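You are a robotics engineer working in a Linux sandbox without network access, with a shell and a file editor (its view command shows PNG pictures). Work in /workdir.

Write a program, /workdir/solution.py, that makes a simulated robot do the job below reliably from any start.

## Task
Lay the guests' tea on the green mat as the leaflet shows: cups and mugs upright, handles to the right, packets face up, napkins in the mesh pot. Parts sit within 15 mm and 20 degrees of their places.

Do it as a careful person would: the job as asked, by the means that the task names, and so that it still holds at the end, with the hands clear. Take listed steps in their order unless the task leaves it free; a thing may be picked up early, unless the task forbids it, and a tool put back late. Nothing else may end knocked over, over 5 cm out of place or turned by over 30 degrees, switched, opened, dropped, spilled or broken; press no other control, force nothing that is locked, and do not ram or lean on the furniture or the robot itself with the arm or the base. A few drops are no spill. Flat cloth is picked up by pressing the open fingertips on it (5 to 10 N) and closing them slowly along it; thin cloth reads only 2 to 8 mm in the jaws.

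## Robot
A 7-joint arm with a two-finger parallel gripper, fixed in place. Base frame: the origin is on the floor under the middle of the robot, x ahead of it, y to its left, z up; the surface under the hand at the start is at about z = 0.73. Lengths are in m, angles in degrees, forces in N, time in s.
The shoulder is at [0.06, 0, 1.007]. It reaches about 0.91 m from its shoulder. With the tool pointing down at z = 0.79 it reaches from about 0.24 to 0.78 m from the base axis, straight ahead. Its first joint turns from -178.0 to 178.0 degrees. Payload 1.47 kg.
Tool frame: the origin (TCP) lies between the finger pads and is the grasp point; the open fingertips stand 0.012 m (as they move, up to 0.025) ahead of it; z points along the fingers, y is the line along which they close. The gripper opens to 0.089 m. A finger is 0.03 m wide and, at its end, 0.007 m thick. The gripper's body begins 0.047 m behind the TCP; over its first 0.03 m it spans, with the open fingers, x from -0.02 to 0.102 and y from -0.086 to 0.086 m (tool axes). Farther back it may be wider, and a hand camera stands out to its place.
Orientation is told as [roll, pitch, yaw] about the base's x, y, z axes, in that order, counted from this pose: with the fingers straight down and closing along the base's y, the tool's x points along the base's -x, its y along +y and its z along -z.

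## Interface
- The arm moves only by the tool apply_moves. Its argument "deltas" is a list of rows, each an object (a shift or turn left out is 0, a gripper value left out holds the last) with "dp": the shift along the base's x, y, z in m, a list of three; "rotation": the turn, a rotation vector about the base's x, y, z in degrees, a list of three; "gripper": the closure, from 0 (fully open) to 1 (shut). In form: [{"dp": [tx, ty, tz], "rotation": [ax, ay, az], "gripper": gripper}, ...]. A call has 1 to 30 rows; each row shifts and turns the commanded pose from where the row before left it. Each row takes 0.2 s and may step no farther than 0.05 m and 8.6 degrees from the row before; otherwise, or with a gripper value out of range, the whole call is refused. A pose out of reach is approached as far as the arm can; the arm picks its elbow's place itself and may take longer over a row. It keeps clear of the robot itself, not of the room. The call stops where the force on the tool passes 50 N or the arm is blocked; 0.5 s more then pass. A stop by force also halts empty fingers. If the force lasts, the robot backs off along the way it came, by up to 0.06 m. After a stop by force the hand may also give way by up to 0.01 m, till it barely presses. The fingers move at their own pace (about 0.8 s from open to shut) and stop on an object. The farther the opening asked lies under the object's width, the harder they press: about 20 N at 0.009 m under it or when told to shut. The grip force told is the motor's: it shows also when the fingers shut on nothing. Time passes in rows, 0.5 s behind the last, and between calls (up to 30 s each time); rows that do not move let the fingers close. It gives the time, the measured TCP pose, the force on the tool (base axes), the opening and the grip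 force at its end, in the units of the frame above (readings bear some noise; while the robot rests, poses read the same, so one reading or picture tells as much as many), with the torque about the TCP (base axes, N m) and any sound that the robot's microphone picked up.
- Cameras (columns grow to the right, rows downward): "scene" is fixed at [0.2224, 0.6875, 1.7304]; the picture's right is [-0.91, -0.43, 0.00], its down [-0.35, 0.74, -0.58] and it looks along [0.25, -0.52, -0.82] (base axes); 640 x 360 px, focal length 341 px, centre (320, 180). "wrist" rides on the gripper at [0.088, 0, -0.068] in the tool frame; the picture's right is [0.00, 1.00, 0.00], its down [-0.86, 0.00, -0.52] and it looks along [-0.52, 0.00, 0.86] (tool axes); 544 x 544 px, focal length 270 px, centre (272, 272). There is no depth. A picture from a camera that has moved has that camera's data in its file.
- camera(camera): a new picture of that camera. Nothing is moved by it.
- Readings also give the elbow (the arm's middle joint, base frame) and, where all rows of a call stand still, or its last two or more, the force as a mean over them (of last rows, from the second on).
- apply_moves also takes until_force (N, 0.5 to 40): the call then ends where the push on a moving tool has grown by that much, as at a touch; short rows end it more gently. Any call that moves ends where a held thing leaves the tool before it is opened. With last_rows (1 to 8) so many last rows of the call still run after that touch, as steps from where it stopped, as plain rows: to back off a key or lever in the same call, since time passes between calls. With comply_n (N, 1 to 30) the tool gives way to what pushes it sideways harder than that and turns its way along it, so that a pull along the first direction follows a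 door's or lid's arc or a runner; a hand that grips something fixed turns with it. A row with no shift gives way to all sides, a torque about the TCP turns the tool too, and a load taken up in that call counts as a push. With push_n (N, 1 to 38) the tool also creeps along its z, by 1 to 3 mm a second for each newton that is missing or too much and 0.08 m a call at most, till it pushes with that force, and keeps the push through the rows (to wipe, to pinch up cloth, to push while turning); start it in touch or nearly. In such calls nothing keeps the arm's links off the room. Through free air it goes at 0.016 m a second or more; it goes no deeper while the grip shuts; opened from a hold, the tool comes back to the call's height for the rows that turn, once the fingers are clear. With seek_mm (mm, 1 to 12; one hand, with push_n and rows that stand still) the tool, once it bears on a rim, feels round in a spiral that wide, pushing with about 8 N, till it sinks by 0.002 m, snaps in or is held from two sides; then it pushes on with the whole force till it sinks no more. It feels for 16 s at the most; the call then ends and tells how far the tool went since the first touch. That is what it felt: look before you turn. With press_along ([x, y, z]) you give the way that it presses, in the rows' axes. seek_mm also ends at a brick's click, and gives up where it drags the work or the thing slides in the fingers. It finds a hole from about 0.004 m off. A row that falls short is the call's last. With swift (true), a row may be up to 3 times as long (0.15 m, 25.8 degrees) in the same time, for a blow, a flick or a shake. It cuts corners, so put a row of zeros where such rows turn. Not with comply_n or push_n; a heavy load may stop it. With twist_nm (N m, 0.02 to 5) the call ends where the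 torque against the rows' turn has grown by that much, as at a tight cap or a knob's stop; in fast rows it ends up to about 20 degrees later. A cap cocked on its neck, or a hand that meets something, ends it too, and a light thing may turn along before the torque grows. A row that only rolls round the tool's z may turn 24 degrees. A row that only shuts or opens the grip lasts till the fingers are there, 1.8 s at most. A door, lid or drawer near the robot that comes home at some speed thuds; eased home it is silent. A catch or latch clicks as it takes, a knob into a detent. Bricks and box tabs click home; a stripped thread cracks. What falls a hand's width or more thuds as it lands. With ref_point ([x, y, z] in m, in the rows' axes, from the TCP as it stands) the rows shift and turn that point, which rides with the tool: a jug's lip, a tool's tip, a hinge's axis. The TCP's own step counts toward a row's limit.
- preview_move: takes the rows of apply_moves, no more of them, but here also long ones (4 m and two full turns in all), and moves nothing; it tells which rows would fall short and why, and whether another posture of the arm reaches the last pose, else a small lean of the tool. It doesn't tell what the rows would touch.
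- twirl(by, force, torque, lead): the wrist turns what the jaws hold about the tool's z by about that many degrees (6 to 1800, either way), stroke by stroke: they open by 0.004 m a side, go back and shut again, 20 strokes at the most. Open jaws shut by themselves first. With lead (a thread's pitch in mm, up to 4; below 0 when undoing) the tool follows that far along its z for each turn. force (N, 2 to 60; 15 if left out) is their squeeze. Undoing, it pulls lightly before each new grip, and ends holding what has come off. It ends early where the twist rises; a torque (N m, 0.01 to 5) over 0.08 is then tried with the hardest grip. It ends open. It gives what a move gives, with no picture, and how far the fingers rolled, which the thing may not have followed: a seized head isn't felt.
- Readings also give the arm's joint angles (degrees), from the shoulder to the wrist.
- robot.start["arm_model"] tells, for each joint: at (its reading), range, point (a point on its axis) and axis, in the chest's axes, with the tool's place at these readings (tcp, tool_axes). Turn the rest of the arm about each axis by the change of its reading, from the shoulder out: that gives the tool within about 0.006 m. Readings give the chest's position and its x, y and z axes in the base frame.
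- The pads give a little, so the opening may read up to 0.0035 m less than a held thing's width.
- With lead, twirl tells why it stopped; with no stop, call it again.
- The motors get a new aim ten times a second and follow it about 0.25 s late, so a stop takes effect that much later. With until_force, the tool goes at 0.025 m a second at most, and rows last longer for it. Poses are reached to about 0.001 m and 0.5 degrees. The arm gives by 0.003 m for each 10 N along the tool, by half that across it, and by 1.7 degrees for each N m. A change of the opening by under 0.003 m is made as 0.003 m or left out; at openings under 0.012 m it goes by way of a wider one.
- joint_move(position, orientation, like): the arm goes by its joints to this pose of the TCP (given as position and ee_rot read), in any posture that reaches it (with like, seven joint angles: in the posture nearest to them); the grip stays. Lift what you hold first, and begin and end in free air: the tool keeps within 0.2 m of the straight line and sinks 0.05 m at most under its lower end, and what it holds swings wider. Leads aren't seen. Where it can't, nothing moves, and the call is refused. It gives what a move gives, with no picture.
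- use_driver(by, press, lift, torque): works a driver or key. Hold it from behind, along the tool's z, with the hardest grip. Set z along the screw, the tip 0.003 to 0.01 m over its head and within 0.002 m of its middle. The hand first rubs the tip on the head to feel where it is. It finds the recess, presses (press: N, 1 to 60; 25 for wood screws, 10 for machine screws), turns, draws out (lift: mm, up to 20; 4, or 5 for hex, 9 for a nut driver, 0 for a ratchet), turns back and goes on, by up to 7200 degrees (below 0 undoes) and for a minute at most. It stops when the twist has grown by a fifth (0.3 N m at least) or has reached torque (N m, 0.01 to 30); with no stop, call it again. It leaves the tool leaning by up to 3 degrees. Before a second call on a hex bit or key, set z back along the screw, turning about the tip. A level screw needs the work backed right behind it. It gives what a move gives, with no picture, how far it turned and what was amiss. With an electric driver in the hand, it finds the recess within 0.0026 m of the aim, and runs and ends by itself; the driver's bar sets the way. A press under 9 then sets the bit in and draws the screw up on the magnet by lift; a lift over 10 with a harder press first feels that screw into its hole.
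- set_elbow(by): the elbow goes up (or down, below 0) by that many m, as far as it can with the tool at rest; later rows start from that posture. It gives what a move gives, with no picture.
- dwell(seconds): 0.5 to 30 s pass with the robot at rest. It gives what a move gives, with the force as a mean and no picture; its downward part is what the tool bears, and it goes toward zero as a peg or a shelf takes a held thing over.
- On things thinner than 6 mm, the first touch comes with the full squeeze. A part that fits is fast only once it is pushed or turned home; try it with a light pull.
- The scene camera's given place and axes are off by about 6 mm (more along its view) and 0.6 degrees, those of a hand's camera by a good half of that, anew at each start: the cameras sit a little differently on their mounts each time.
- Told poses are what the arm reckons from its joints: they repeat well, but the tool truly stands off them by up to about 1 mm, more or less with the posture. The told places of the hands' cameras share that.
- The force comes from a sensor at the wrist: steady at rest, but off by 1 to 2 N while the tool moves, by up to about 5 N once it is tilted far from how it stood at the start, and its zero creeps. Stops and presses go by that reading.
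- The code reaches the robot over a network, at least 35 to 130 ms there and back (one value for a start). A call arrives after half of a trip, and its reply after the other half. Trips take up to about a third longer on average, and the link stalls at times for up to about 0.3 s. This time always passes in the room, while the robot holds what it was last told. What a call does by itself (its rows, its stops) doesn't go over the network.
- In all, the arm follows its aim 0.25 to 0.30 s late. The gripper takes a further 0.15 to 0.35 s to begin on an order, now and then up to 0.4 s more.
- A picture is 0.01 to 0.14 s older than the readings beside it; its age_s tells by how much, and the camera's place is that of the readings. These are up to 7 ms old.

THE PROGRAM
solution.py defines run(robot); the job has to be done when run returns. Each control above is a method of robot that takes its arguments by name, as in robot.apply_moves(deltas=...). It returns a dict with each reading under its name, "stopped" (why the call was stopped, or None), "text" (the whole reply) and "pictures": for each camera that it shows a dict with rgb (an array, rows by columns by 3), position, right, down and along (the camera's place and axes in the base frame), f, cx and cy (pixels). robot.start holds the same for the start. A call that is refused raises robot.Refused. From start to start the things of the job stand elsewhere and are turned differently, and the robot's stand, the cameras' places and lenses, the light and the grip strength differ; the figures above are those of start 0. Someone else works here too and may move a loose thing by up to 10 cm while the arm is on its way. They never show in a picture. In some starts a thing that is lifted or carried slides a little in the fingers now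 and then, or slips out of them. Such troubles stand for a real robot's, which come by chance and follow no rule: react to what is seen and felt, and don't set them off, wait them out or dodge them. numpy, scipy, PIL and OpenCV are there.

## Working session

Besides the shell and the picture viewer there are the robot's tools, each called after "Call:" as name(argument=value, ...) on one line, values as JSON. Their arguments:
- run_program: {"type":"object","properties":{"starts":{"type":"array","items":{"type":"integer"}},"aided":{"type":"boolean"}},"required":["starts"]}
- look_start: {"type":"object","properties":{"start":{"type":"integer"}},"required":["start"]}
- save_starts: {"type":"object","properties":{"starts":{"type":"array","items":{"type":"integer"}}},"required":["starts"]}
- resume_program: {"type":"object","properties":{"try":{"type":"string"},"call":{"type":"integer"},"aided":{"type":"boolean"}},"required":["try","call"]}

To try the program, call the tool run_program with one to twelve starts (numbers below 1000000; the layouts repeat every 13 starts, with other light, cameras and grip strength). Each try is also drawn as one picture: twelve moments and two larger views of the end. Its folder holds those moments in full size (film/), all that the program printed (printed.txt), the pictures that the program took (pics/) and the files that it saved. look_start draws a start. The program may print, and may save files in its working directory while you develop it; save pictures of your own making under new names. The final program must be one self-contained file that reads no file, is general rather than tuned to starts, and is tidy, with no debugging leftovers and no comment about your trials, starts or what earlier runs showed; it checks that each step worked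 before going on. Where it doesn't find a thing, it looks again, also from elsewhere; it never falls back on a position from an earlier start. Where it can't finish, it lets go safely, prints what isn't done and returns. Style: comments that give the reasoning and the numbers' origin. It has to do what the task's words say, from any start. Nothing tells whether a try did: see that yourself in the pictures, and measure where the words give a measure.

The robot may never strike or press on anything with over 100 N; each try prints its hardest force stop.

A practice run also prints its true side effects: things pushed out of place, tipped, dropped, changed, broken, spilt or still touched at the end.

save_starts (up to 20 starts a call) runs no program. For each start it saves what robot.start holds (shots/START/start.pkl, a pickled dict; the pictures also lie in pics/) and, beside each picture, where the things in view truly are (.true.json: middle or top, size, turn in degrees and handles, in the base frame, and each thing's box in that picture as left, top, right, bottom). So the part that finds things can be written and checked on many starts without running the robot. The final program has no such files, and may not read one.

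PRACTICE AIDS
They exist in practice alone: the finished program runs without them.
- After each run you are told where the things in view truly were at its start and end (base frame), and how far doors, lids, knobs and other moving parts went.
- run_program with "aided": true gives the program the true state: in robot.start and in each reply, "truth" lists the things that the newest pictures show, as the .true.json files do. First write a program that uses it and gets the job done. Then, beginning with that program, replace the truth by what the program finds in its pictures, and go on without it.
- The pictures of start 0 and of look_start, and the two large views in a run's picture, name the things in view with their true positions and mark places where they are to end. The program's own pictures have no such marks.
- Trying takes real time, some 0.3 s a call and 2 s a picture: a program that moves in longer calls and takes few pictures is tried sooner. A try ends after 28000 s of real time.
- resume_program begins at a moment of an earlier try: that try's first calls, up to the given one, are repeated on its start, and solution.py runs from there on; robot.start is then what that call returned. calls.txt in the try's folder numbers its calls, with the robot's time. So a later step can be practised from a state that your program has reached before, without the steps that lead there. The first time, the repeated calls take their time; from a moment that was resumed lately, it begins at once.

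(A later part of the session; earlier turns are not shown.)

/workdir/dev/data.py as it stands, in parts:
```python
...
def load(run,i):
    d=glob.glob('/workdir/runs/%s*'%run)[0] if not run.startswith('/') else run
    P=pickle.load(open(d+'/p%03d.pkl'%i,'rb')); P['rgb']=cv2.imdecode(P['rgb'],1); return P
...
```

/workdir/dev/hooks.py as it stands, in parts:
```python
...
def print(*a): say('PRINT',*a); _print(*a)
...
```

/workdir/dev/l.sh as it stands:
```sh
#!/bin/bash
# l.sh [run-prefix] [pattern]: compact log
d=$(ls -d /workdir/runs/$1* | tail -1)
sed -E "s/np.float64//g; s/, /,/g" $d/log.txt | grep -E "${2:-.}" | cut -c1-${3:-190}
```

Call:
run_program(starts=[27,28,31,32,34,36,38], aided=true)

```text
start 27: the program ran to its end; ended at 2987 s after 1565 calls; force stops 0; side effects: none; picture: runs/017_start27/film.png
truly, at the start (base frame, m): banded saucer middle [0.327, -0.25, 0.74], turned 180.0 degrees; banded cup middle [0.308, 0.443, 0.762], turned -172.0 degrees; banded mug middle [0.415, 0.446, 0.77], turned -172.0 degrees; brass spoon middle [0.784, 0.28, 0.733], turned 166.0 degrees; banded saucer middle [0.32, -0.4, 0.74], turned 152.0 degrees; banded cup middle [0.311, 0.351, 0.762], turned 179.0 degrees; banded mug middle [0.418, 0.354, 0.77], turned 179.0 degrees; brass spoon middle [0.39, 0.183, 0.737], turned 85.0 degrees; orange snack packet middle [0.492, -0.308, 0.741], turned -88.0 degrees; purple snack packet middle [0.491, -0.41, 0.741], turned -90.0 degrees; blue snack packet middle [0.504, -0.223, 0.741], turned -89.0 degrees; small mesh pot middle [0.579, 0.309, 0.774], turned 166.0 degrees; napkin bundle middle [0.628, -0.34, 0.739], turned -13.0 degrees; tea setting leaflet middle [0.736, 0.016, 0.863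], turned -98.0 degrees; green tea mat middle [0.427, 0.035, 0.732], turned -90.0 degrees
truly, at the end (base frame, m): banded saucer middle [0.349, 0.175, 0.744], turned 92.0 degrees; banded cup middle [0.349, 0.165, 0.766], turned -87.0 degrees; banded mug middle [0.553, 0.183, 0.77], turned -76.0 degrees; brass spoon middle [0.352, 0.104, 0.737], turned 0.0 degrees; banded saucer middle [0.352, -0.07, 0.744], turned 152.0 degrees; banded cup middle [0.353, -0.08, 0.766], turned -88.0 degrees; banded mug middle [0.512, -0.131, 0.77], turned -92.0 degrees; brass spoon middle [0.35, -0.143, 0.737], turned -1.0 degrees; orange snack packet middle [0.434, -0.283, 0.741], turned 180.0 degrees; purple snack packet middle [0.524, 0.092, 0.745], turned -134.0 degrees; blue snack packet middle [0.313, -0.355, 0.741], turned 0.0 degrees; small mesh pot middle [0.382, 0.035, 0.778], turned 164.0 degrees; napkin bundle middle [0.383, 0.036, 0.796], turned 90.0 degrees; green tea mat middle [0.434, 0.067, 0.732], turned -87.0 degrees; tea setting leaflet middle [0.736, 0.016, 0.863], turned -98.0 degrees; cup tray middle [0.368, 0.399, 0.738], turned -88.0 degrees
truly, parts that move: yellow mailer right inner wall turns from 90 (shut) to 0 (open) degrees: 0 at the start, 0 to 0 on the way, 0 at the end
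mishap fetch mug | the arm stopped (stopped in row 4: the held thing left the t
mishap fetch saucer | the arm stopped (stopped in row 6: the held thing left the t
mishap fetch cup | the jaws did not close on it
mishap fetch orange packet | the fingers met something
mishap fetch orange packet | the arm stopped (stopped in row 3: the held thing left the t
mishap fetch orange packet | the fingers met something
mishap fetch orange packet | the fingers met something
mishap fetch orange packet | the fingers met something
mishap fetch orange packet | the fingers met something
mishap fetch purple packet | the fingers met something
mishap fetch purple packet | the fingers met something
mishap fetch purple packet | the fingers met something
mishap fetch purple packet | the fingers met something
mishap fetch blue packet | the jaws did not close on it
mishap look blue packet | no grip on it can be reached
mishap look blue packet | no grip on it can be reached
mishap look blue packet | no grip on it can be reached
mishap look blue packet | no grip on it can be reached
mishap fetch orange packet | the fingers met something
mishap fetch orange packet | the arm stopped (stopped in row 3: the held thing left the t
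mishap fetch orange packet | the fingers met something
mishap fetch orange packet | the fingers met something
mishap fetch orange packet | the fingers met something
mishap fetch orange packet | the arm stopped (stopped in row 3: the held thing left the t
mishap fetch orange packet | the fingers met something
mishap fetch orange packet | the fingers met something
mishap fetch orange packet | the fingers met something
mishap look purple packet | no grip on it can be reached
mishap fetch blue packet | the arm stopped (stopped in row 3: the held thing left the t
mishap fetch blue packet | the arm stopped (stopped in row 3: the held thing left the t
mishap fetch blue packet | the jaws did not close on it
mishap fetch blue packet | the jaws did not close on it
mishap fetch blue packet | the jaws did not close on it
mishap fetch blue packet | the jaws did not close on it
mishap fetch blue packet | the jaws did not close on it
mishap fetch blue packet | the jaws did not close on it
Not done: the orange packet: the fingers met something
Not done: the purple packet: the jaws did not close on it
Not done: the blue packet: the jaws did not close on it

start 28: the program ran to its end; ended at 4225 s after 2320 calls; force stops 0; side effects: none; picture: runs/017_start28/film.png
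truly, at the start (base frame, m): banded saucer middle [0.324, -0.21, 0.74], turned 168.0 degrees; banded cup middle [0.316, 0.457, 0.762], turned -174.0 degrees; banded mug middle [0.423, 0.457, 0.77], turned -174.0 degrees; brass spoon middle [0.528, 0.197, 0.737], turned 160.0 degrees; banded saucer middle [0.326, -0.366, 0.74], turned 60.0 degrees; banded cup middle [0.316, 0.365, 0.762], turned 177.0 degrees; banded mug middle [0.423, 0.365, 0.77], turned 177.0 degrees; brass spoon middle [0.729, 0.415, 0.736], turned -177.0 degrees; orange snack packet middle [0.477, -0.267, 0.741], turned -90.0 degrees; purple snack packet middle [0.502, -0.355, 0.741], turned -100.0 degrees; blue snack packet middle [0.504, -0.175, 0.741], turned -87.0 degrees; small mesh pot middle [0.559, 0.371, 0.774], turned 173.0 degrees; napkin bundle middle [0.694, -0.246, 0.739], turned 32.0 degrees; cup tray middle [0.374, 0.411, 0.738], turned -90.0 degrees; green tea mat middle [0.427, 0.085, 0.732], turned -90.0 degrees; spoon rest middle [0.662, 0.429, 0.735], turned -87.0 degrees
truly, at the end (base frame, m): banded saucer middle [0.353, 0.224, 0.744], turned 137.0 degrees; banded cup middle [0.353, 0.212, 0.766], turned -88.0 degrees; banded mug middle [0.511, 0.236, 0.77], turned -89.0 degrees; brass spoon middle [0.35, -0.093, 0.737], turned 1.0 degrees; banded saucer middle [0.352, -0.019, 0.744], turned 105.0 degrees; banded cup middle [0.352, -0.031, 0.766], turned -88.0 degrees; banded mug middle [0.51, -0.081, 0.77], turned -96.0 degrees; brass spoon middle [0.349, 0.153, 0.737], turned 0.0 degrees; orange snack packet middle [0.509, 0.16, 0.745], turned -90.0 degrees; purple snack packet middle [0.509, 0.085, 0.745], turned -90.0 degrees; blue snack packet middle [0.51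, 0.008, 0.745], turned -90.0 degrees; small mesh pot middle [0.598, 0.301, 0.766], turned 179.0 degrees; napkin bundle middle [0.694, -0.246, 0.739], turned 32.0 degrees; green tea mat middle [0.427, 0.085, 0.732], turned -90.0 degrees; tea setting leaflet middle [0.716, 0.125, 0.863], turned -91.0 degrees; cup tray middle [0.374, 0.411, 0.738], turned -90.0 degrees
truly, parts that move: yellow mailer right inner wall turns from 90 (shut) to 0 (open) degrees: 0 at the start, 0 to 0 on the way, 0 at the end; yellow mailer right lid wing turns from 90 (shut) to 0 (open) degrees: 0 at the start, 0 to 0 on the way, 0 at the end; yellow mailer right wall top turns from 90 (shut) to 0 (open) degrees: 0 at the start, 0 to 0 on the way, 0 at the end
mishap fetch cup | the arm stopped (stopped in row 5: the held thing left the t
mishap fetch pot | the arm stopped (stopped in row 6: the held thing left the t
mishap look pot | it is not to be seen
mishap hunt pot | it is nowhere to be seen
mishap hunt pot | it is nowhere to be seen
mishap hunt pot | the arm stopped (it fell short)
mishap hunt pot | it is nowhere to be seen
mishap hunt pot | it is nowhere to be seen
mishap hunt pot | it is nowhere to be seen
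mishap hunt pot | it is nowhere to be seen
mishap hunt pot | it is nowhere to be seen
mishap hunt pot | the arm stopped (it fell short)
mishap hunt pot | it is nowhere to be seen
mishap hunt pot | it is nowhere to be seen
mishap hunt pot | the arm stopped (it fell short)
mishap hunt pot | it is nowhere to be seen
mishap hunt pot | it is nowhere to be seen
mishap hunt pot | the arm stopped (it fell short)
mishap hunt pot | it is nowhere to be seen
mishap hunt pot | it is nowhere to be seen
mishap hunt pot | it is nowhere to be seen
mishap hunt pot | the arm stopped (it fell short)
mishap hunt pot | it is nowhere to be seen
mishap hunt pot | it is nowhere to be seen
mishap hunt pot | it is nowhere to be seen
mishap hunt pot | it is nowhere to be seen
mishap hunt pot | the arm stopped (it fell short)
mishap hunt pot | it is nowhere to be seen
mishap hunt pot | it is nowhere to be seen
mishap hunt pot | the arm stopped (it fell short)
mishap hunt pot | it is nowhere to be seen
mishap hunt pot | it is nowhere to be seen
mishap hunt pot | it is nowhere to be seen
mishap hunt pot | the arm stopped (it fell short)
mishap hunt pot | it is nowhere to be seen
mishap hunt pot | it is nowhere to be seen
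mishap hunt pot | the arm stopped (it fell short)
mishap hunt pot | it is nowhere to be seen
Not done: the pot: it is nowhere to be seen
Not done: the napkins: the pot for it is not in place

start 31: the program ran to its end; ended at 1640 s after 855 calls; force stops 0; side effects: none; picture: runs/017_start31/film.png
truly, at the start (base frame, m): banded saucer middle [0.328, -0.231, 0.74], turned -111.0 degrees; banded cup middle [0.326, 0.446, 0.762], turned 178.0 degrees; banded mug middle [0.432, 0.43, 0.77], turned 178.0 degrees; brass spoon middle [0.76, 0.398, 0.733], turned -108.0 degrees; banded saucer middle [0.31, -0.386, 0.74], turned -180.0 degrees; banded cup middle [0.313, 0.354, 0.762], turned 169.0 degrees; banded mug middle [0.419, 0.339, 0.77], turned 169.0 degrees; brass spoon middle [0.554, 0.223, 0.737], turned -150.0 degrees; orange snack packet middle [0.485, -0.306, 0.741], turned -86.0 degrees; purple snack packet middle [0.49, -0.407, 0.741], turned -96.0 degrees; blue snack packet middle [0.504, -0.223, 0.741], turned -89.0 degrees; small mesh pot middle [0.573, 0.319, 0.774], turned -178.0 degrees; napkin bundle middle [0.679, -0.321, 0.739], turned -24.0 degrees; green tea mat middle [0.427, 0.035, 0.732], turned -90.0 degrees; tea setting leaflet middle [0.737, 0.013, 0.863], turned -96.0 degrees
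truly, at the end (base frame, m): banded saucer middle [0.351, 0.171, 0.744], turned -140.0 degrees; banded cup middle [0.353, 0.158, 0.766], turned -88.0 degrees; banded mug middle [0.511, 0.187, 0.77], turned -89.0 degrees; brass spoon middle [0.348, 0.1, 0.737], turned 0.0 degrees; banded saucer middle [0.351, -0.072, 0.744], turned -133.0 degrees; banded cup middle [0.352, -0.079, 0.766], turned -88.0 degrees; banded mug middle [0.514, -0.132, 0.77], turned -88.0 degrees; brass spoon middle [0.351, -0.146, 0.737], turned 0.0 degrees; orange snack packet middle [0.509, 0.109, 0.745], turned -91.0 degrees; purple snack packet middle [0.511, 0.034, 0.745], turned -90.0 degrees; blue snack packet middle [0.511, -0.041, 0.745], turned -90.0 degrees; small mesh pot middle [0.382, 0.033, 0.778], turned -178.0 degrees; napkin bundle middle [0.383, 0.033, 0.796], turned -90.0 degrees; green tea mat middle [0.427, 0.035, 0.732], turned -90.0 degrees; tea setting leaflet middle [0.737, 0.013, 0.863], turned -96.0 degrees; cup tray middle [0.377, 0.392, 0.738], turned -98.0 degrees
truly, parts that move: yellow mailer right inner wall turns from 90 (shut) to 0 (open) degrees: 0 at the start, 0 to 0 on the way, 0 at the end
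mishap fetch purple packet | the arm stopped (stopped in row 5: the held thing left the t
mishap fetch blue packet | the fingers met something
mishap fetch blue packet | the arm stopped (stopped in row 6: the held thing left the t
mishap fetch blue packet | the arm stopped (stopped in row 7: the held thing left the t
mishap fetch mug | the arm stopped (stopped in row 6: the held thing left the t
mishap fetch saucer | the arm stopped (it fell short)

start 32: the program ran to its end; ended at 1987 s after 1015 calls; force stops 0; side effects: none; picture: runs/017_start32/film.png
truly, at the start (base frame, m): banded saucer middle [0.438, -0.217, 0.74], turned -180.0 degrees; banded cup middle [0.404, 0.462, 0.762], turned -174.0 degrees; banded mug middle [0.511, 0.462, 0.77], turned -174.0 degrees; brass spoon middle [0.448, 0.567, 0.733], turned -173.0 degrees; banded saucer middle [0.445, -0.36, 0.74], turned 101.0 degrees; banded cup middle [0.404, 0.369, 0.762], turned 177.0 degrees; banded mug middle [0.512, 0.37, 0.77], turned 177.0 degrees; brass spoon middle [0.862, 0.335, 0.733], turned -124.0 degrees; orange snack packet middle [0.61, -0.261, 0.741], turned -80.0 degrees; purple snack packet middle [0.589, -0.362, 0.741], turned -85.0 degrees; blue snack packet middle [0.599, -0.173, 0.741], turned -89.0 degrees; small mesh pot middle [0.69, 0.375, 0.774], turned -171.0 degrees; napkin bundle middle [0.767, -0.249, 0.739], turned 11.0 degrees; green tea mat middle [0.527, 0.085, 0.732], turned -90.0 degrees
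truly, at the end (base frame, m): banded saucer middle [0.453, 0.224, 0.744], turned -119.0 degrees; banded cup middle [0.453, 0.211, 0.766], turned -91.0 degrees; banded mug middle [0.612, 0.24, 0.77], turned -89.0 degrees; brass spoon middle [0.451, 0.152, 0.737], turned 0.0 degrees; banded saucer middle [0.452, -0.022, 0.744], turned 131.0 degrees; banded cup middle [0.453, -0.031, 0.766], turned -91.0 degrees; banded mug middle [0.613, -0.08, 0.77], turned -91.0 degrees; brass spoon middle [0.452, -0.094, 0.737], turned 0.0 degrees; orange snack packet middle [0.609, 0.161, 0.745], turned -90.0 degrees; purple snack packet middle [0.61, 0.086, 0.745], turned -90.0 degrees; blue snack packet middle [0.61, 0.011, 0.745], turned -90.0 degrees; small mesh pot middle [0.482, 0.085, 0.778], turned -170.0 degrees; napkin bundle middle [0.482, 0.084, 0.796], turned 90.0 degrees; green tea mat middle [0.527, 0.085, 0.732], turned -90.0 degrees; tea setting leaflet middle [0.807, 0.043, 0.863], turned -89.0 degrees; cup tray middle [0.462, 0.416, 0.738], turned -89.0 degrees
truly, parts that move: yellow mailer right inner wall turns from 90 (shut) to 0 (open) degrees: 0 at the start, 0 to 0 on the way, 0 at the end
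mishap fetch mug | the arm stopped (stopped in row 6: the held thing left the t
mishap fetch spoon | the jaws did not close on it
mishap fetch spoon | the jaws did not close on it
mishap fetch spoon | the jaws did not close on it
mishap fetch spoon | the jaws did not close on it
mishap fetch spoon | the jaws did not close on it
mishap fetch spoon | the arm stopped (stopped in row 5: the held thing left the t
mishap fetch spoon | the arm stopped (stopped in row 8: the held thing left the t
mishap fetch spoon | the jaws did not close on it
mishap fetch spoon | the jaws did not close on it
mishap fetch spoon | the jaws did not close on it

start 34: the program ran to its end; ended at 1340 s after 724 calls; force stops 0; side effects: none; picture: runs/017_start34/film.png
truly, at the start (base frame, m): banded saucer middle [0.359, -0.165, 0.74], turned 178.0 degrees; banded cup middle [0.377, 0.474, 0.762], turned 180.0 degrees; banded mug middle [0.484, 0.463, 0.77], turned 180.0 degrees; brass spoon middle [0.618, 0.397, 0.744], turned -83.0 degrees; banded saucer middle [0.379, -0.323, 0.74], turned -63.0 degrees; banded cup middle [0.367, 0.383, 0.762], turned 171.0 degrees; banded mug middle [0.474, 0.372, 0.77], turned 171.0 degrees; brass spoon middle [0.68, 0.456, 0.733], turned -82.0 degrees; orange snack packet middle [0.539, -0.261, 0.741], turned -92.0 degrees; purple snack packet middle [0.574, -0.362, 0.741], turned -86.0 degrees; blue snack packet middle [0.541, -0.183, 0.741], turned -89.0 degrees; small mesh pot middle [0.749, 0.396, 0.774], turned 77.0 degrees; napkin bundle middle [0.707, -0.237, 0.739], turned -24.0 degrees; green tea mat middle [0.477, 0.085, 0.732], turned -90.0 degrees
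truly, at the end (base frame, m): banded saucer middle [0.4, 0.229, 0.744], turned 133.0 degrees; banded cup middle [0.401, 0.218, 0.766], turned -88.0 degrees; banded mug middle [0.56, 0.238, 0.77], turned -94.0 degrees; brass spoon middle [0.395, -0.093, 0.737], turned 0.0 degrees; banded saucer middle [0.401, -0.02, 0.744], turned -64.0 degrees; banded cup middle [0.401, -0.031, 0.766], turned -91.0 degrees; banded mug middle [0.562, -0.08, 0.77], turned -88.0 degrees; brass spoon middle [0.397, 0.152, 0.737], turned 0.0 degrees; orange snack packet middle [0.559, 0.16, 0.745], turned -89.0 degrees; purple snack packet middle [0.56, 0.085, 0.745], turned -89.0 degrees; blue snack packet middle [0.56, 0.009, 0.745], turned -90.0 degrees; small mesh pot middle [0.432, 0.085, 0.778], turned 104.0 degrees; napkin bundle middle [0.431, 0.084, 0.796], turned -89.0 degrees; green tea mat middle [0.477, 0.085, 0.732], turned -90.0 degrees; tea setting leaflet middle [0.781, 0.062, 0.863], turned -94.0 degrees; cup tray middle [0.43, 0.423, 0.738], turned -96.0 degrees
truly, parts that move: yellow mailer right inner wall turns from 90 (shut) to 0 (open) degrees: 0 at the start, 0 to 0 on the way, 0 at the end; yellow mailer right wall top turns from 90 (shut) to 0 (open) degrees: 0 at the start, 0 to 0 on the way, 0 at the end
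mishap fetch orange packet | the arm stopped (stopped in row 5: the held thing left the t
mishap fetch purple packet | the arm stopped (stopped in row 4: the held thing left the t
mishap fetch pot | the arm stopped (stopped in row 9: the held thing left the t

start 36: the program ran to its end; ended at 1375 s after 751 calls; force stops 0; side effects: none; picture: runs/017_start36/film.png
truly, at the start (base frame, m): banded saucer middle [0.313, -0.208, 0.74], turned -81.0 degrees; banded cup middle [0.313, 0.44, 0.762], turned -171.0 degrees; banded mug middle [0.42, 0.445, 0.77], turned -171.0 degrees; brass spoon middle [0.512, 0.162, 0.737], turned -109.0 degrees; banded saucer middle [0.341, -0.377, 0.74], turned 56.0 degrees; banded cup middle [0.317, 0.348, 0.762], turned 180.0 degrees; banded mug middle [0.424, 0.353, 0.77], turned 180.0 degrees; brass spoon middle [0.658, 0.506, 0.733], turned -21.0 degrees; orange snack packet middle [0.495, -0.311, 0.741], turned -91.0 degrees; purple snack packet middle [0.548, -0.413, 0.741], turned -89.0 degrees; blue snack packet middle [0.482, -0.23, 0.741], turned -84.0 degrees; small mesh pot middle [0.556, 0.31, 0.774], turned -178.0 degrees; napkin bundle middle [0.597, -0.267, 0.739], turned 1.0 degrees; green tea mat middle [0.427, 0.035, 0.732], turned -90.0 degrees; tea setting leaflet middle [0.729, 0.039, 0.863], turned -93.0 degrees
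truly, at the end (base frame, m): banded saucer middle [0.352, 0.18, 0.744], turned -52.0 degrees; banded cup middle [0.352, 0.17, 0.766], turned -91.0 degrees; banded mug middle [0.511, 0.191, 0.77], turned -89.0 degrees; brass spoon middle [0.352, -0.143, 0.737], turned 0.0 degrees; banded saucer middle [0.353, -0.069, 0.744], turned 56.0 degrees; banded cup middle [0.354, -0.079, 0.766], turned -87.0 degrees; banded mug middle [0.512, -0.129, 0.77], turned -88.0 degrees; brass spoon middle [0.35, 0.104, 0.737], turned 0.0 degrees; orange snack packet middle [0.511, 0.11, 0.745], turned -90.0 degrees; purple snack packet middle [0.51, 0.035, 0.745], turned -90.0 degrees; blue snack packet middle [0.51, -0.04, 0.745], turned -90.0 degrees; small mesh pot middle [0.382, 0.035, 0.778], turned -178.0 degrees; napkin bundle middle [0.381, 0.034, 0.796], turned 90.0 degrees; green tea mat middle [0.427, 0.035, 0.732], turned -90.0 degrees; tea setting leaflet middle [0.729, 0.039, 0.863], turned -93.0 degrees; cup tray middle [0.373, 0.397, 0.738], turned -87.0 degrees
truly, parts that move: yellow mailer right lid wing turns from 90 (shut) to 0 (open) degrees: 0 at the start, 0 to 0 on the way, 0 at the end
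mishap fetch spoon | the arm stopped (stopped in row 5: the held thing left the t
mishap fetch orange packet | the fingers met something
mishap fetch cup | the arm stopped (stopped in row 7: the held thing left the t

start 38: the program ran to its end; ended at 1334 s after 713 calls; force stops 0; side effects: none; picture: runs/017_start38/film.png
truly, at the start (base frame, m): banded saucer middle [0.321, -0.28, 0.74], turned 16.0 degrees; banded cup middle [0.321, 0.397, 0.762], turned -174.0 degrees; banded mug middle [0.428, 0.397, 0.77], turned -174.0 degrees; brass spoon middle [0.704, 0.266, 0.733], turned 161.0 degrees; banded saucer middle [0.309, -0.438, 0.74], turned 101.0 degrees; banded cup middle [0.321, 0.304, 0.762], turned 177.0 degrees; banded mug middle [0.428, 0.305, 0.77], turned 177.0 degrees; brass spoon middle [0.535, 0.129, 0.737], turned -173.0 degrees; orange snack packet middle [0.494, -0.365, 0.741], turned -90.0 degrees; purple snack packet middle [0.482, -0.456, 0.741], turned 102.0 degrees; blue snack packet middle [0.49, -0.257, 0.741], turned -102.0 degrees; small mesh pot middle [0.563, 0.267, 0.774], turned -179.0 degrees; napkin bundle middle [0.624, -0.354, 0.739], turned 9.0 degrees; cup tray middle [0.379, 0.351, 0.738], turned -90.0 degrees; spoon rest middle [0.561, 0.379, 0.735], turned -90.0 degrees; red brittle carton middle [0.395, 0.543, 0.738], turned 2.0 degrees
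truly, at the end (base frame, m): banded saucer middle [0.351, 0.124, 0.744], turned -15.0 degrees; banded cup middle [0.353, 0.113, 0.766], turned -89.0 degrees; banded mug middle [0.51, 0.138, 0.77], turned -92.0 degrees; brass spoon middle [0.35, 0.051, 0.737], turned 0.0 degrees; banded saucer middle [0.351, -0.122, 0.744], turned 101.0 degrees; banded cup middle [0.352, -0.133, 0.766], turned -89.0 degrees; banded mug middle [0.514, -0.18, 0.77], turned -88.0 degrees; brass spoon middle [0.352, -0.194, 0.737], turned 1.0 degrees; orange snack packet middle [0.508, 0.061, 0.745], turned -90.0 degrees; purple snack packet middle [0.511, -0.014, 0.745], turned -89.0 degrees; blue snack packet middle [0.51, -0.091, 0.745], turned -90.0 degrees; small mesh pot middle [0.384, -0.015, 0.778], turned -179.0 degrees; napkin bundle middle [0.381, -0.017, 0.796], turned 91.0 degrees; green tea mat middle [0.427, -0.015, 0.732], turned -90.0 degrees; tea setting leaflet middle [0.743, -0.027, 0.863], turned -96.0 degrees; cup tray middle [0.379, 0.351, 0.738], turned -90.0 degrees
truly, parts that move: yellow mailer right inner wall turns from 90 (shut) to 0 (open) degrees: 0 at the start, 0 to 0 on the way, 0 at the end
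mishap fetch cup | the fingers met something
```

```bash
cd /workdir && dev/l.sh 017_start27 'LOOK|FETCH|PRINT|NOT|DELIV' 150 | head -120
```

```text
LOOK orange packet 0 (0.064 -0.343 -0.004 2) ERR [-0.9  0.5] dyaw 0 tilt 0 foot 0.730
FETCH orange packet [0.    0.    0.024] yaw 0 lean 0
DELIVER (0.082 0.075 0.000 -0)
LOOK orange packet 0 (0.083 0.077 0.000 -1) ERR [0.  1.8] dyaw -1 tilt 0 foot 0.734
LOOK purple packet 0 (0.063 -0.444 -0.004 -0) ERR [-0.9  0.8] dyaw -0 tilt 0 foot 0.730
FETCH purple packet [0.    0.    0.024] yaw 0 lean 0
DELIVER (0.082 -0.000 0.000 -0)
LOOK purple packet 0 (0.083 0.001 0.000 0) ERR [-0.  1.] dyaw 0 tilt 0 foot 0.734
LOOK blue packet 0 (0.077 -0.257 -0.004 1) ERR [-0.5  0.8] dyaw -0 tilt 0 foot 0.730
FETCH blue packet [0.    0.    0.024] yaw 0 lean 0
DELIVER (0.082 -0.075 0.000 -0)
LOOK blue packet 0 (0.082 -0.076 0.000 2) ERR [-0.3  0.5] dyaw 2 tilt 0 foot 0.734
LOOK mug 1 (0.005 0.320 -0.004 177) ERR [1.3 1.3] dyaw -2 tilt 180 foot 0.734
FETCH mug [-0.    -0.     0.049] yaw 180 lean 0
DELIVER (0.079 -0.317 -0.004 -120)
LOOK mug 1 (0.080 -0.317 -0.004 -120) ERR [2.1 1.6] dyaw -2 tilt 180 foot 0.730
FETCH mug [0.006 0.    0.047] yaw -0 lean 30
DELIVER (0.061 -0.348 0.025 -120)
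DELIVER (0.064 -0.342 0.032 123)
LOOK mug 0 (0.079 -0.317 -0.004 47) ERR [0.1 1. ] dyaw -2 tilt 0 foot 0.730
FETCH mug [0.    0.    0.049] yaw 0 lean 0
DELIVER (0.085 -0.152 0.000 -90)
LOOK mug 2 (0.082 -0.114 0.000 93) ERR [-4.8 26. ] dyaw 92 tilt 90 foot 0.729
FETCH mug [-0.019  0.     0.046] yaw -0 lean 30
DELIVER (0.103 -0.240 0.058 -27)
LOOK mug 0 (0.103 -0.266 -0.004 -75) ERR [-0.4  0.6] dyaw 1 tilt 0 foot 0.730
FETCH mug [0.    0.    0.049] yaw 0 lean 0
DELIVER (0.085 -0.152 0.000 -90)
LOOK mug 0 (0.085 -0.152 0.000 -91) ERR [-0.6  0.5] dyaw 1 tilt 0 foot 0.734
LOOK mug 1 (0.002 0.414 -0.004 -170) ERR [1.3 0.9] dyaw 2 tilt 180 foot 0.734
FETCH mug [-0.    -0.     0.049] yaw 180 lean 0
DELIVER (0.079 -0.365 -0.004 -120)
LOOK mug 1 (0.081 -0.365 -0.004 -127) ERR [ 1.8 -0.2] dyaw -2 tilt 180 foot 0.730
FETCH mug [0.006 0.    0.047] yaw -0 lean 30
DELIVER (0.061 -0.396 0.025 -120)
DELIVER (0.064 -0.390 0.032 123)
PRINT mishap fetch mug | the arm stopped (stopped in row 4: the held thing left the t
LOOK mug 2 (0.065 -0.389 -0.004 -119) ERR [-14.2 -20.7] dyaw -88 tilt 90 foot 0.723
FETCH mug [-0.019  0.     0.046] yaw -0 lean 30
DELIVER (0.040 -0.414 0.058 123)
LOOK mug 0 (0.055 -0.388 -0.004 47) ERR [-0.3  1.1] dyaw 1 tilt 0 foot 0.730
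FETCH mug [-0.    -0.     0.049] yaw 180 lean 0
DELIVER (0.085 0.166 0.000 -90)
LOOK mug 0 (0.085 0.168 0.000 -93) ERR [-0.4  0.8] dyaw -2 tilt 0 foot 0.734
LOOK spoon 0 (-0.040 0.178 0.000 89) ERR [-0.5  1. ] dyaw 1 tilt 0 foot 0.734
FETCH spoon [0.001 0.    0.028] yaw -0 lean 15
DELIVER (-0.089 0.019 0.000 -0)
LOOK spoon 0 (-0.088 0.020 0.000 0) ERR [1.2 0.9] dyaw 0 tilt 0 foot 0.734
LOOK saucer 0 (-0.100 -0.284 -0.004 0) ERR [0.  0.7] dyaw 0 tilt 0 foot 0.730
FETCH saucer [-0.044 -0.044  0.03 ] yaw -45 lean 45
DELIVER (-0.075 0.141 0.000 -90)
PRINT mishap fetch saucer | the arm stopped (stopped in row 6: the held thing left the t
LOOK saucer 0 (-0.105 -0.292 -0.004 0) ERR [-0.4  0.3] dyaw 0 tilt 0 foot 0.730
FETCH saucer [-0.044 -0.044  0.03 ] yaw -45 lean 45
DELIVER (-0.075 0.141 0.000 -90)
LOOK saucer 0 (-0.078 0.141 0.000 0) ERR [0.1 0.7] dyaw 0 tilt 0 foot 0.734
LOOK saucer 0 (-0.106 -0.434 -0.004 0) ERR [0.6 1.2] dyaw 0 tilt 0 foot 0.730
FETCH saucer [-0.016 -0.061  0.03 ] yaw -15 lean 45
DELIVER (-0.075 -0.105 0.000 -0)
LOOK saucer 0 (-0.075 -0.104 0.000 0) ERR [0.1 0.9] dyaw 0 tilt 0 foot 0.734
LOOK cup 1 (-0.105 0.316 -0.004 -180) ERR [0.3 0.8] dyaw 1 tilt 180 foot 0.734
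FETCH cup [0.006 0.    0.035] yaw -0 lean 30
DELIVER (-0.038 -0.377 0.025 -150)
DELIVER (-0.042 -0.380 0.027 93)
LOOK cup 0 (-0.022 -0.365 -0.004 42) ERR [-1.  -0.4] dyaw -2 tilt 0 foot 0.730
FETCH cup [0.    0.    0.044] yaw 0 lean 0
DELIVER (-0.075 -0.104 0.005 -90)
LOOK cup 0 (-0.075 -0.105 0.005 -85) ERR [-0.7  0.6] dyaw 2 tilt 0 foot 0.738
LOOK cup 1 (-0.107 0.411 -0.004 -171) ERR [1.3 1.3] dyaw 1 tilt 180 foot 0.734
FETCH cup [0.006 0.    0.035] yaw -0 lean 30
DELIVER (-0.038 -0.377 0.025 -150)
DELIVER (-0.042 -0.380 0.027 93)
LOOK cup 0 (-0.021 -0.366 -0.004 42) ERR [-1.  0.] dyaw -3 tilt 0 foot 0.730
FETCH cup [-0.    -0.     0.044] yaw 180 lean 0
PRINT mishap fetch cup | the jaws did not close on it
LOOK cup 0 (0.022 -0.301 -0.004 42) ERR [-0.8  0.6] dyaw -3 tilt 0 foot 0.730
FETCH cup [-0.    -0.     0.044] yaw 180 lean 0
DELIVER (-0.078 0.141 0.005 -90)
LOOK cup 0 (-0.078 0.141 0.005 -88) ERR [0.4 0.7] dyaw -2 tilt 0 foot 0.738
LOOK spoon 0 (-0.088 0.020 0.000 0) ERR [1.5 1.2] dyaw 0 tilt 0 foot 0.734
FETCH spoon [-0.045  0.     0.028] yaw -0 lean 15
DELIVER (-0.076 -0.178 0.000 -0)
LOOK spoon 0 (-0.075 -0.178 0.000 0) ERR [2.1 0.4] dyaw 1 tilt 0 foot 0.734
LOOK spoon 0 (0.355 0.246 -0.004 167) ERR [-2.1  1.1] dyaw 0 tilt 0 foot 0.730
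FETCH spoon [ 0.018 -0.002  0.028] yaw 165 lean 45
DELIVER (0.079 -0.317 -0.004 -90)
LOOK spoon 0 (0.081 -0.316 -0.004 -104) ERR [-0.7  0. ] dyaw -1 tilt 0 foot 0.730
FETCH spoon [-0.045  0.     0.028] yaw -0 lean 15
DELIVER (-0.076 0.068 0.000 -0)
LOOK spoon 0 (-0.074 0.069 0.000 1) ERR [1.5 0.1] dyaw 1 tilt 0 foot 0.734
LOOK pot 0 (0.151 0.286 -0.004 0) ERR [-0.3 -0. ] dyaw 0 tilt 0 foot 0.730
FETCH pot [0.    0.    0.073] yaw 75 lean 0
DELIVER (-0.045 0.000 0.000 -0)
LOOK pot 0 (-0.045 0.000 0.000 0) ERR [0.5 0.1] dyaw 0 tilt 0 foot 0.734
LOOK napkins 1 (0.201 -0.374 -0.004 77) ERR [-0.   1.1] dyaw 0 tilt 90 foot 0.730
FETCH napkins [-0.    -0.     0.024] yaw 180 lean 0
DELIVER (0.031 -0.389 -0.004 45)
LOOK napkins 1 (0.031 -0.389 -0.004 45) ERR [0.2 1.3] dyaw -0 tilt 90 foot 0.730
FETCH napkins [ 0.056 -0.     0.028] yaw 180 lean 45
DELIVER (-0.054 0.000 0.063 180)
LOOK napkins 0 (-0.044 0.001 0.005 180) ERR [-0.3 -0.1] dyaw -0 tilt 180 foot 0.738
NOT THERE orange packet
NOT THERE purple packet
NOT THERE blue packet
LOOK orange packet 0 (0.086 0.106 0.000 4) ERR [-0.3  0.4] dyaw 0 tilt 0 foot 0.734
FETCH orange packet [ 0.029 -0.005  0.029] yaw 152 lean 30
PRINT mishap fetch orange packet | the fingers met something
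LOOK orange packet 0 (0.086 0.107 0.000 4) ERR [-0.3  0.7] dyaw -0 tilt 0 foot 0.734
FETCH orange packet [ 0.025 -0.003  0.027] yaw -28 lean 15
DELIVER (0.055 -0.317 -0.004 -0)
PRINT mishap fetch orange packet | the arm stopped (stopped in row 3: the held thing left the t
LOOK orange packet 0 (0.083 0.110 0.000 -10) ERR [-0.9  0.6] dyaw 0 tilt 0 foot 0.734
FETCH orange packet [ 0.025 -0.003  0.027] yaw 152 lean 15
PRINT mishap fetch orange packet | the fingers met something
LOOK orange packet 0 (0.083 0.110 0.000 -11) ERR [-1.2  1.2] dyaw 0 tilt 0 foot 0.734
FETCH orange packet [ 0.029 -0.005  0.029] yaw -28 lean 30
PRINT mishap fetch orange packet | the fingers met something
LOOK orange packet 0 (0.083 0.110 0.000 -10) ERR [-1.1  0.8] dyaw 0 tilt 0 foot 0.734
FETCH orange packet [ 0.03  -0.003  0.029] yaw 165 lean 30
PRINT mishap fetch orange packet | the fingers met something
```

View /workdir/runs/017_start27/film.png

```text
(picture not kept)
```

```bash
cd /workdir && cat > dev/t9.py <<'E'
# t9.py RUN name: history of a thing's truth
import sys,glob,pickle,numpy as np
d=sorted(glob.glob('/workdir/runs/'+sys.argv[1]+'*'))[-1]; last={}
for f in sorted(glob.glob(d+'/p[0-9]*.pkl')):
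    P=pickle.load(open(f,'rb'))
    for n in sys.argv[2:]:
        c=[(np.round(t['centre'],3).tolist(),round(t['yaw']),round(t['tilt'])) for t in P['truth'] or [] if n in t['name']]
        if c and c!=last.get(n): print(f[-7:-4],P['call'],P['tag'],n,c); last[n]=c
E
python3 dev/t9.py 017_start27 'tea mat' 'blue snack' | head -12; dev/l.sh 017_start27 . 200 | awk '/DELIVER \(0.085 -0.152/{c++} c==1' | head -24
```

```text
000 4 survey tea mat [([0.427, 0.035, 0.732], -90, 0)]
000 4 survey blue snack [([0.504, -0.223, 0.741], -89, 0)]
017 120 look blue packet blue snack [([0.509, -0.041, 0.745], -90, 0)]
024 196 look mug tea mat [([0.434, 0.067, 0.732], -87, 0)]
024 196 look mug blue snack [([0.52, -0.004, 0.745], -87, 0)]
092 905 look purple packet blue snack [([0.52, -0.005, 0.745], -87, 0)]
098 966 look blue packet blue snack [([0.513, 0.003, 0.745], -90, 0)]
113 1114 look orange packet blue snack [([0.513, 0.003, 0.745], -91, 0)]
124 1206 look blue packet blue snack [([0.509, 0.017, 0.745], -115, 0)]
125 1221 look blue packet blue snack [([0.515, 0.021, 0.749], -143, 19)]
126 1233 look blue packet blue snack [([0.515, 0.021, 0.749], -147, 21)]
127 1247 look blue packet blue snack [([0.514, 0.021, 0.749], -149, 20)]
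DELIVER (0.085 -0.152 0.000 -90)
  #188 apply n11 t364 p[0.5141,-0.2286,0.8087] F[-0.7,-0.6,2.5] w0.0564/28 q[-37,20,10,119,-5,41,-27]  
  #189 apply n11 t367 p[0.5156,-0.1709,0.8112] F[-2.8,-6.2,7.1] w0.0564/28 q[-24,16,3,124,-2,39,29]  
  #190 apply n10 t370 p[0.512,-0.1186,0.8087] F[-0.5,-2.3,3.3] w0.0564/29 q[-14,13,-1,129,0,37,76]  
  #191 apply n1 u t371 p[0.5116,-0.1176,0.808] F[-0.3,1.0,0.7] w0.0564/28 q[-14,13,-1,129,0,37,76] stopped in row 1: the force on the tool changed by as much as was asked; the commanded pose now lies 
  #192 apply n1 g t372 p[0.5114,-0.1171,0.8088] F[-0.4,0.5,-0.2] w0.0657/0 q[-14,14,-1,129,0,37,75]  
  #193 apply n4 t374 p[0.5113,-0.1172,0.8682] F[-0.5,0.6,0.2] w0.0657/0 q[-14,7,-1,126,0,47,75]  
  #194 apply n1 g t375 p[0.5114,-0.1173,0.8682] F[-0.3,0.7,0.5] w0.0888/0 q[-14,7,-1,126,0,47,75]  
  #195 apply n12 t378 p[0.5123,-0.0505,0.9307] F[-0.3,0.2,0.1] w0.0888/0 q[-4,0,5,124,-18,58,100]  
  #196 pic 24 look mug
  finds [(0.93,2,'(0.082 -0.114 0.000 93)')]
LOOK mug 2 (0.082 -0.114 0.000 93) ERR [-4.8 26. ] dyaw 92 tilt 90 foot 0.729
FETCH mug [-0.019  0.     0.046] yaw -0 lean 30
  #197 apply n1 g t382 p[0.5123,-0.0505,0.9306] F[-0.6,0.0,0.3] w0.0748/0 q[-4,0,5,124,-19,57,101]  
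  #198 apply n12 t385 p[0.5122,-0.0706,0.9073] F[-0.2,1.1,0.4] w0.0748/0 q[-5,2,5,126,-27,55,46]  
  #199 apply n12 t388 p[0.5117,-0.0873,0.8818] F[-0.6,0.3,0.0] w0.0748/0 q[-6,5,6,128,-36,52,-14]  
  #200 apply n11 t391 p[0.5095,-0.0975,0.8615] F[-0.7,0.4,0.0] w0.0748/0 q[-7,7,7,131,-43,48,-64]  
  #201 pic 25 fetch mug
  #202 apply n4 u t394 p[0.5096,-0.0976,0.7932] F[-0.3,1.0,0.3] w0.0748/0 q[-7,16,5,131,-51,42,-54]  
  #203 apply n7 u t396 p[0.5096,-0.0977,0.7808] F[-0.1,0.6,0.5] w0.0748/0 q[-7,18,4,131,-53,41,-52]  
  #204 apply n1 g t398 p[0.5096,-0.0981,0.7813] F[-0.4,0.0,1.7] w0.0564/28 q[-7,18,4,131,-53,41,-52]  
DELIVER (0.103 -0.240 0.058 -27)
  #205 apply n11 t401 p[0.5024,-0.1525,0.8266] F[-0.3,0.4,-0.6] w0.0564/28 q[-19,10,4,132,-27,36,-86]  
  #206 apply n11 t404 p[0.4875,-0.1922,0.8261] F[0.3,0.1,-1.0] w0.0564/28 q[-33,13,7,126,5,44,-122]  
```

```bash
cd /workdir && dev/l.sh 017_start27 '#18[0-9] ' 220; grep -n "^1\?8[6-9]\|^19[01]" runs/017_start27/calls.txt | cut -c1-300 | head; for r in 27 28 31 32 34 36 38; do echo == $r; grep -B2 "held thing left" runs/017_start$r/log.txt | grep -v PRINT | grep -v '^--' | sed -E "s/np.float64//g; s/, /,/g; s/q\[[^]]*\]//; s/stopped in//; s/the held thing left.*/LEFT/" | cut -c1-110 | head -24; done
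```

```text
  #180 apply n10 t348 p[0.5141,-0.2357,0.9043] F[0.1,0.5,0.7] w0.0748/0 q[-29,10,6,116,-14,53,38]  
  #181 apply n10 t351 p[0.5103,-0.2586,0.879] F[-0.5,0.5,0.3] w0.0748/0 q[-41,15,13,114,-10,52,-21]  
  #182 apply n10 t354 p[0.505,-0.2813,0.8575] F[-0.2,0.1,0.4] w0.0748/0 q[-49,19,18,112,-8,50,-74]  
  #183 set_e n0 t354 p[0.5049,-0.2813,0.8576] F[-0.3,0.2,-0.1] w0.0748/0 q[-49,19,18,112,-8,50,-74]  
  #184 pic 23 fetch mug
  #185 apply n4 u t358 p[0.5048,-0.2811,0.79] F[-0.4,0.6,0.1] w0.0748/0 q[-48,26,16,115,-11,41,-71]  
  #186 apply n7 u t360 p[0.5049,-0.2816,0.7781] F[-0.2,0.2,-0.1] w0.0748/0 q[-47,28,16,115,-11,39,-71]  
  #187 apply n1 g t362 p[0.5051,-0.2818,0.7784] F[0.0,-0.2,0.5] w0.0580/28 q[-47,28,16,115,-11,39,-71]  
  #188 apply n11 t364 p[0.5141,-0.2286,0.8087] F[-0.7,-0.6,2.5] w0.0564/28 q[-37,20,10,119,-5,41,-27]  
  #189 apply n11 t367 p[0.5156,-0.1709,0.8112] F[-2.8,-6.2,7.1] w0.0564/28 q[-24,16,3,124,-2,39,29]  
86:86 177.0 s apply_moves
87:87 178.6 s apply_moves
88:88 180.0 s apply_moves
89:89 181.7 s apply_moves
186:186 360.0 s apply_moves
187:187 361.5 s apply_moves
188:188 364.4 s apply_moves
189:189 367.3 s apply_moves
190:190 370.0 s apply_moves
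191:191 371.0 s apply_moves
== 27
  #286 apply n1 g t562 p[0.5019,-0.3353,0.7701] F[0.2,-0.5,1.2] w0.0568/28   
DELIVER (0.064 -0.390 0.032 123)
  #287 apply n12 t564 p[0.4987,-0.3294,0.8147] F[-0.5,0.1,0.2] w0.0424/0   row 4: LEFT
  #383 apply n1 g t741 p[0.2831,-0.2933,0.7599] F[-0.5,0.1,2.5] w0.0060/28   
DELIVER (-0.075 0.141 0.000 -90)
  #384 apply n12 t743 p[0.3121,-0.2617,0.8037] F[-0.6,0.1,0.2] w0.0000/22   row 6: LEFT
  #811 apply n1 g t1577 p[0.5396,0.1381,0.765] F[0.8,-1.3,10.6] w0.0517/23   
DELIVER (0.055 -0.317 -0.004 -0)
  #812 apply n11 t1578 p[0.536,0.1404,0.8044] F[1.1,1.3,0.3] w0.0424/0   row 3: LEFT
  #960 apply n4 u t1845 p[0.5492,-0.0075,0.7754] F[0.7,1.2,-0.4] w0.0888/0   
  #961 apply n7 u t1847 p[0.5494,-0.0072,0.7641] F[1.1,1.1,0.6] w0.0888/0   
  #962 apply n1 g t1849 p[0.5524,-0.0092,0.7708] F[1.2,1.5,1.1] w0.0428/0   row 1: LEFT
  #992 apply n1 g t1909 p[0.5363,0.139,0.764] F[0.3,-0.3,9.5] w0.0517/22   
DELIVER (0.055 -0.317 -0.004 -0)
  #993 apply n11 t1910 p[0.5329,0.1394,0.8037] F[0.4,1.4,0.3] w0.0400/0   row 3: LEFT
  #1054 apply n1 g t2026 p[0.5371,0.1382,0.7677] F[1.9,-1.3,9.9] w0.0512/20   
DELIVER (0.127 -0.317 -0.004 -135)
  #1055 apply n11 t2027 p[0.5329,0.1401,0.8037] F[0.6,1.1,-0.5] w0.0435/0   row 3: LEFT
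  #1200 apply n1 g t2307 p[0.5426,-0.0018,0.7663] F[-4.2,-0.7,13.2] w0.0532/26   
DELIVER (0.151 -0.317 -0.004 -90)
  #1201 apply n9 t2308 p[0.5413,-0.0006,0.8007] F[0.7,0.8,-0.1] w0.0424/0   row 3: LEFT
  #1213 apply n1 g t2336 p[0.5322,0.0033,0.7653] F[-0.4,-2.4,10.2] w0.0517/22   
DELIVER (0.151 -0.317 -0.004 -45)
  #1214 apply n11 t2337 p[0.5297,0.0061,0.8093] F[1.1,0.5,-0.3] w0.0368/0   row 3: LEFT
== 28
  #501 apply n1 g t926 p[0.3196,0.4582,0.7644] F[-0.5,-0.1,0.3] w0.0567/28   
DELIVER (0.010 -0.377 0.025 -150)
  #502 apply n11 t928 p[0.3201,0.4576,0.8383] F[-1.0,0.3,0.2] w0.0420/0   row 5: LEFT
  #708 apply n1 g t1310 p[0.5583,0.3702,0.8032] F[-0.4,0.4,0.2] w0.0717/28   
DELIVER (-0.045 -0.000 0.000 0)
  #709 apply n12 t1312 p[0.5562,0.3628,0.9018] F[-0.5,0.6,-0.4] w0.0560/0   row 6: LEFT
== 31
  #83 apply n1 g t169 p[0.4901,-0.4062,0.7551] F[-0.1,0.6,0.8] w0.0581/28   
DELIVER (0.082 -0.000 0.000 -0)
  #84 apply n9 t171 p[0.5065,-0.3708,0.7996] F[-0.2,0.4,-0.3] w0.0429/0   row 5: LEFT
DELIVER (0.082 -0.075 0.000 -0)
  #145 apply n8 t273 p[0.4844,-0.1686,0.7995] F[0.8,0.0,-0.1] w0.0581/29   
  #146 apply n8 t275 p[0.5045,-0.0771,0.7989] F[0.4,0.6,0.2] w0.0429/0   row 6: LEFT
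  #159 apply n1 g t298 p[0.5072,-0.1154,0.7582] F[0.3,0.5,0.9] w0.0581/28   
DELIVER (0.082 -0.075 0.000 -0)
  #160 apply n10 t300 p[0.51,-0.061,0.8037] F[0.9,0.2,0.0] w0.0429/0   row 7: LEFT
  #335 apply n1 g t635 p[0.3562,0.1758,0.7816] F[1.6,1.7,0.9] w0.0581/28   
DELIVER (-0.047 0.084 0.029 -60)
  #336 apply n12 t637 p[0.3631,0.1787,0.8615] F[1.0,1.1,0.3] w0.0419/0   row 6: LEFT
== 32
  #100 set_e n0 t189 p[0.6103,-0.0999,0.7989] F[-0.1,-0.3,-0.5] w0.0580/28   
  #101 apply n7 t191 p[0.6101,0.0113,0.7827] F[0.1,0.0,0.1] w0.0572/0   
  #102 apply n1 u t192 p[0.6101,0.0108,0.7761] F[-0.1,-0.2,-0.3] w0.0428/0   row 1: LEFT
  #148 apply n1 g t280 p[0.4341,0.1811,0.7745] F[0.7,1.1,0.3] w0.0569/28   
DELIVER (-0.103 0.116 0.036 3)
  #149 apply n12 t282 p[0.4444,0.1703,0.8192] F[-0.4,0.7,-0.2] w0.0425/0   row 6: LEFT
DELIVER (0.055 -0.317 -0.004 -90)
  #875 apply n11 t1688 p[0.8232,0.3517,0.9642] F[-0.3,1.4,-0.5] w0.0059/27   
  #876 apply n11 t1689 p[0.8222,0.3166,1.0309] F[0.0,1.5,-0.2] w0.0000/21   row 5: LEFT
  #894 apply n1 g t1724 p[0.8161,0.3634,0.7603] F[0.0,1.1,0.4] w0.0056/27   
DELIVER (0.055 -0.317 -0.004 -90)
  #895 apply n11 t1728 p[0.8152,0.3631,0.9048] F[-0.6,1.8,-0.5] w0.0000/23   row 8: LEFT
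== 34
  #52 apply n9 t114 p[0.5764,-0.149,0.798] F[0.2,-0.2,-0.1] w0.0576/24   
  #53 apply n9 t116 p[0.5883,0.0269,0.7975] F[-0.2,0.1,-0.4] w0.0576/25   
  #54 apply n8 t117 p[0.5711,0.1163,0.7978] F[0.3,0.4,0.7] w0.0428/0   row 5: LEFT
  #94 apply n1 g t184 p[0.5726,-0.3635,0.7586] F[0.0,-0.2,0.4] w0.0580/25   
DELIVER (0.082 0.000 0.000 0)
  #95 apply n12 t186 p[0.5717,-0.348,0.8038] F[-0.3,-0.3,-0.1] w0.0428/0   row 4: LEFT
  #654 apply n1 g t1211 p[0.7493,0.3935,0.8053] F[0.3,0.0,0.9] w0.0716/25   
DELIVER (-0.045 0.000 0.000 15)
  #655 apply n11 t1214 p[0.7149,0.3432,0.9046] F[0.0,0.0,0.1] w0.0560/0   row 9: LEFT
== 36
  #52 apply n1 g t114 p[0.5097,0.159,0.7599] F[0.0,-0.5,0.1] w0.0067/19   
DELIVER (-0.017 0.019 0.000 -90)
  #53 apply n8 t116 p[0.4956,0.1375,0.7896] F[-0.1,-0.2,0.2] w0.0000/16   row 5: LEFT
  #455 apply n12 t829 p[0.3732,0.3158,0.892] F[-0.5,0.0,-1.1] w0.0569/20   
  #456 set_e n0 t830 p[0.373,0.316,0.8917] F[-0.6,-0.2,-1.0] w0.0569/20   
  #457 apply n12 t832 p[0.4297,0.2637,0.8921] F[-0.7,0.0,-0.4] w0.0420/0   row 7: LEFT
== 38
```

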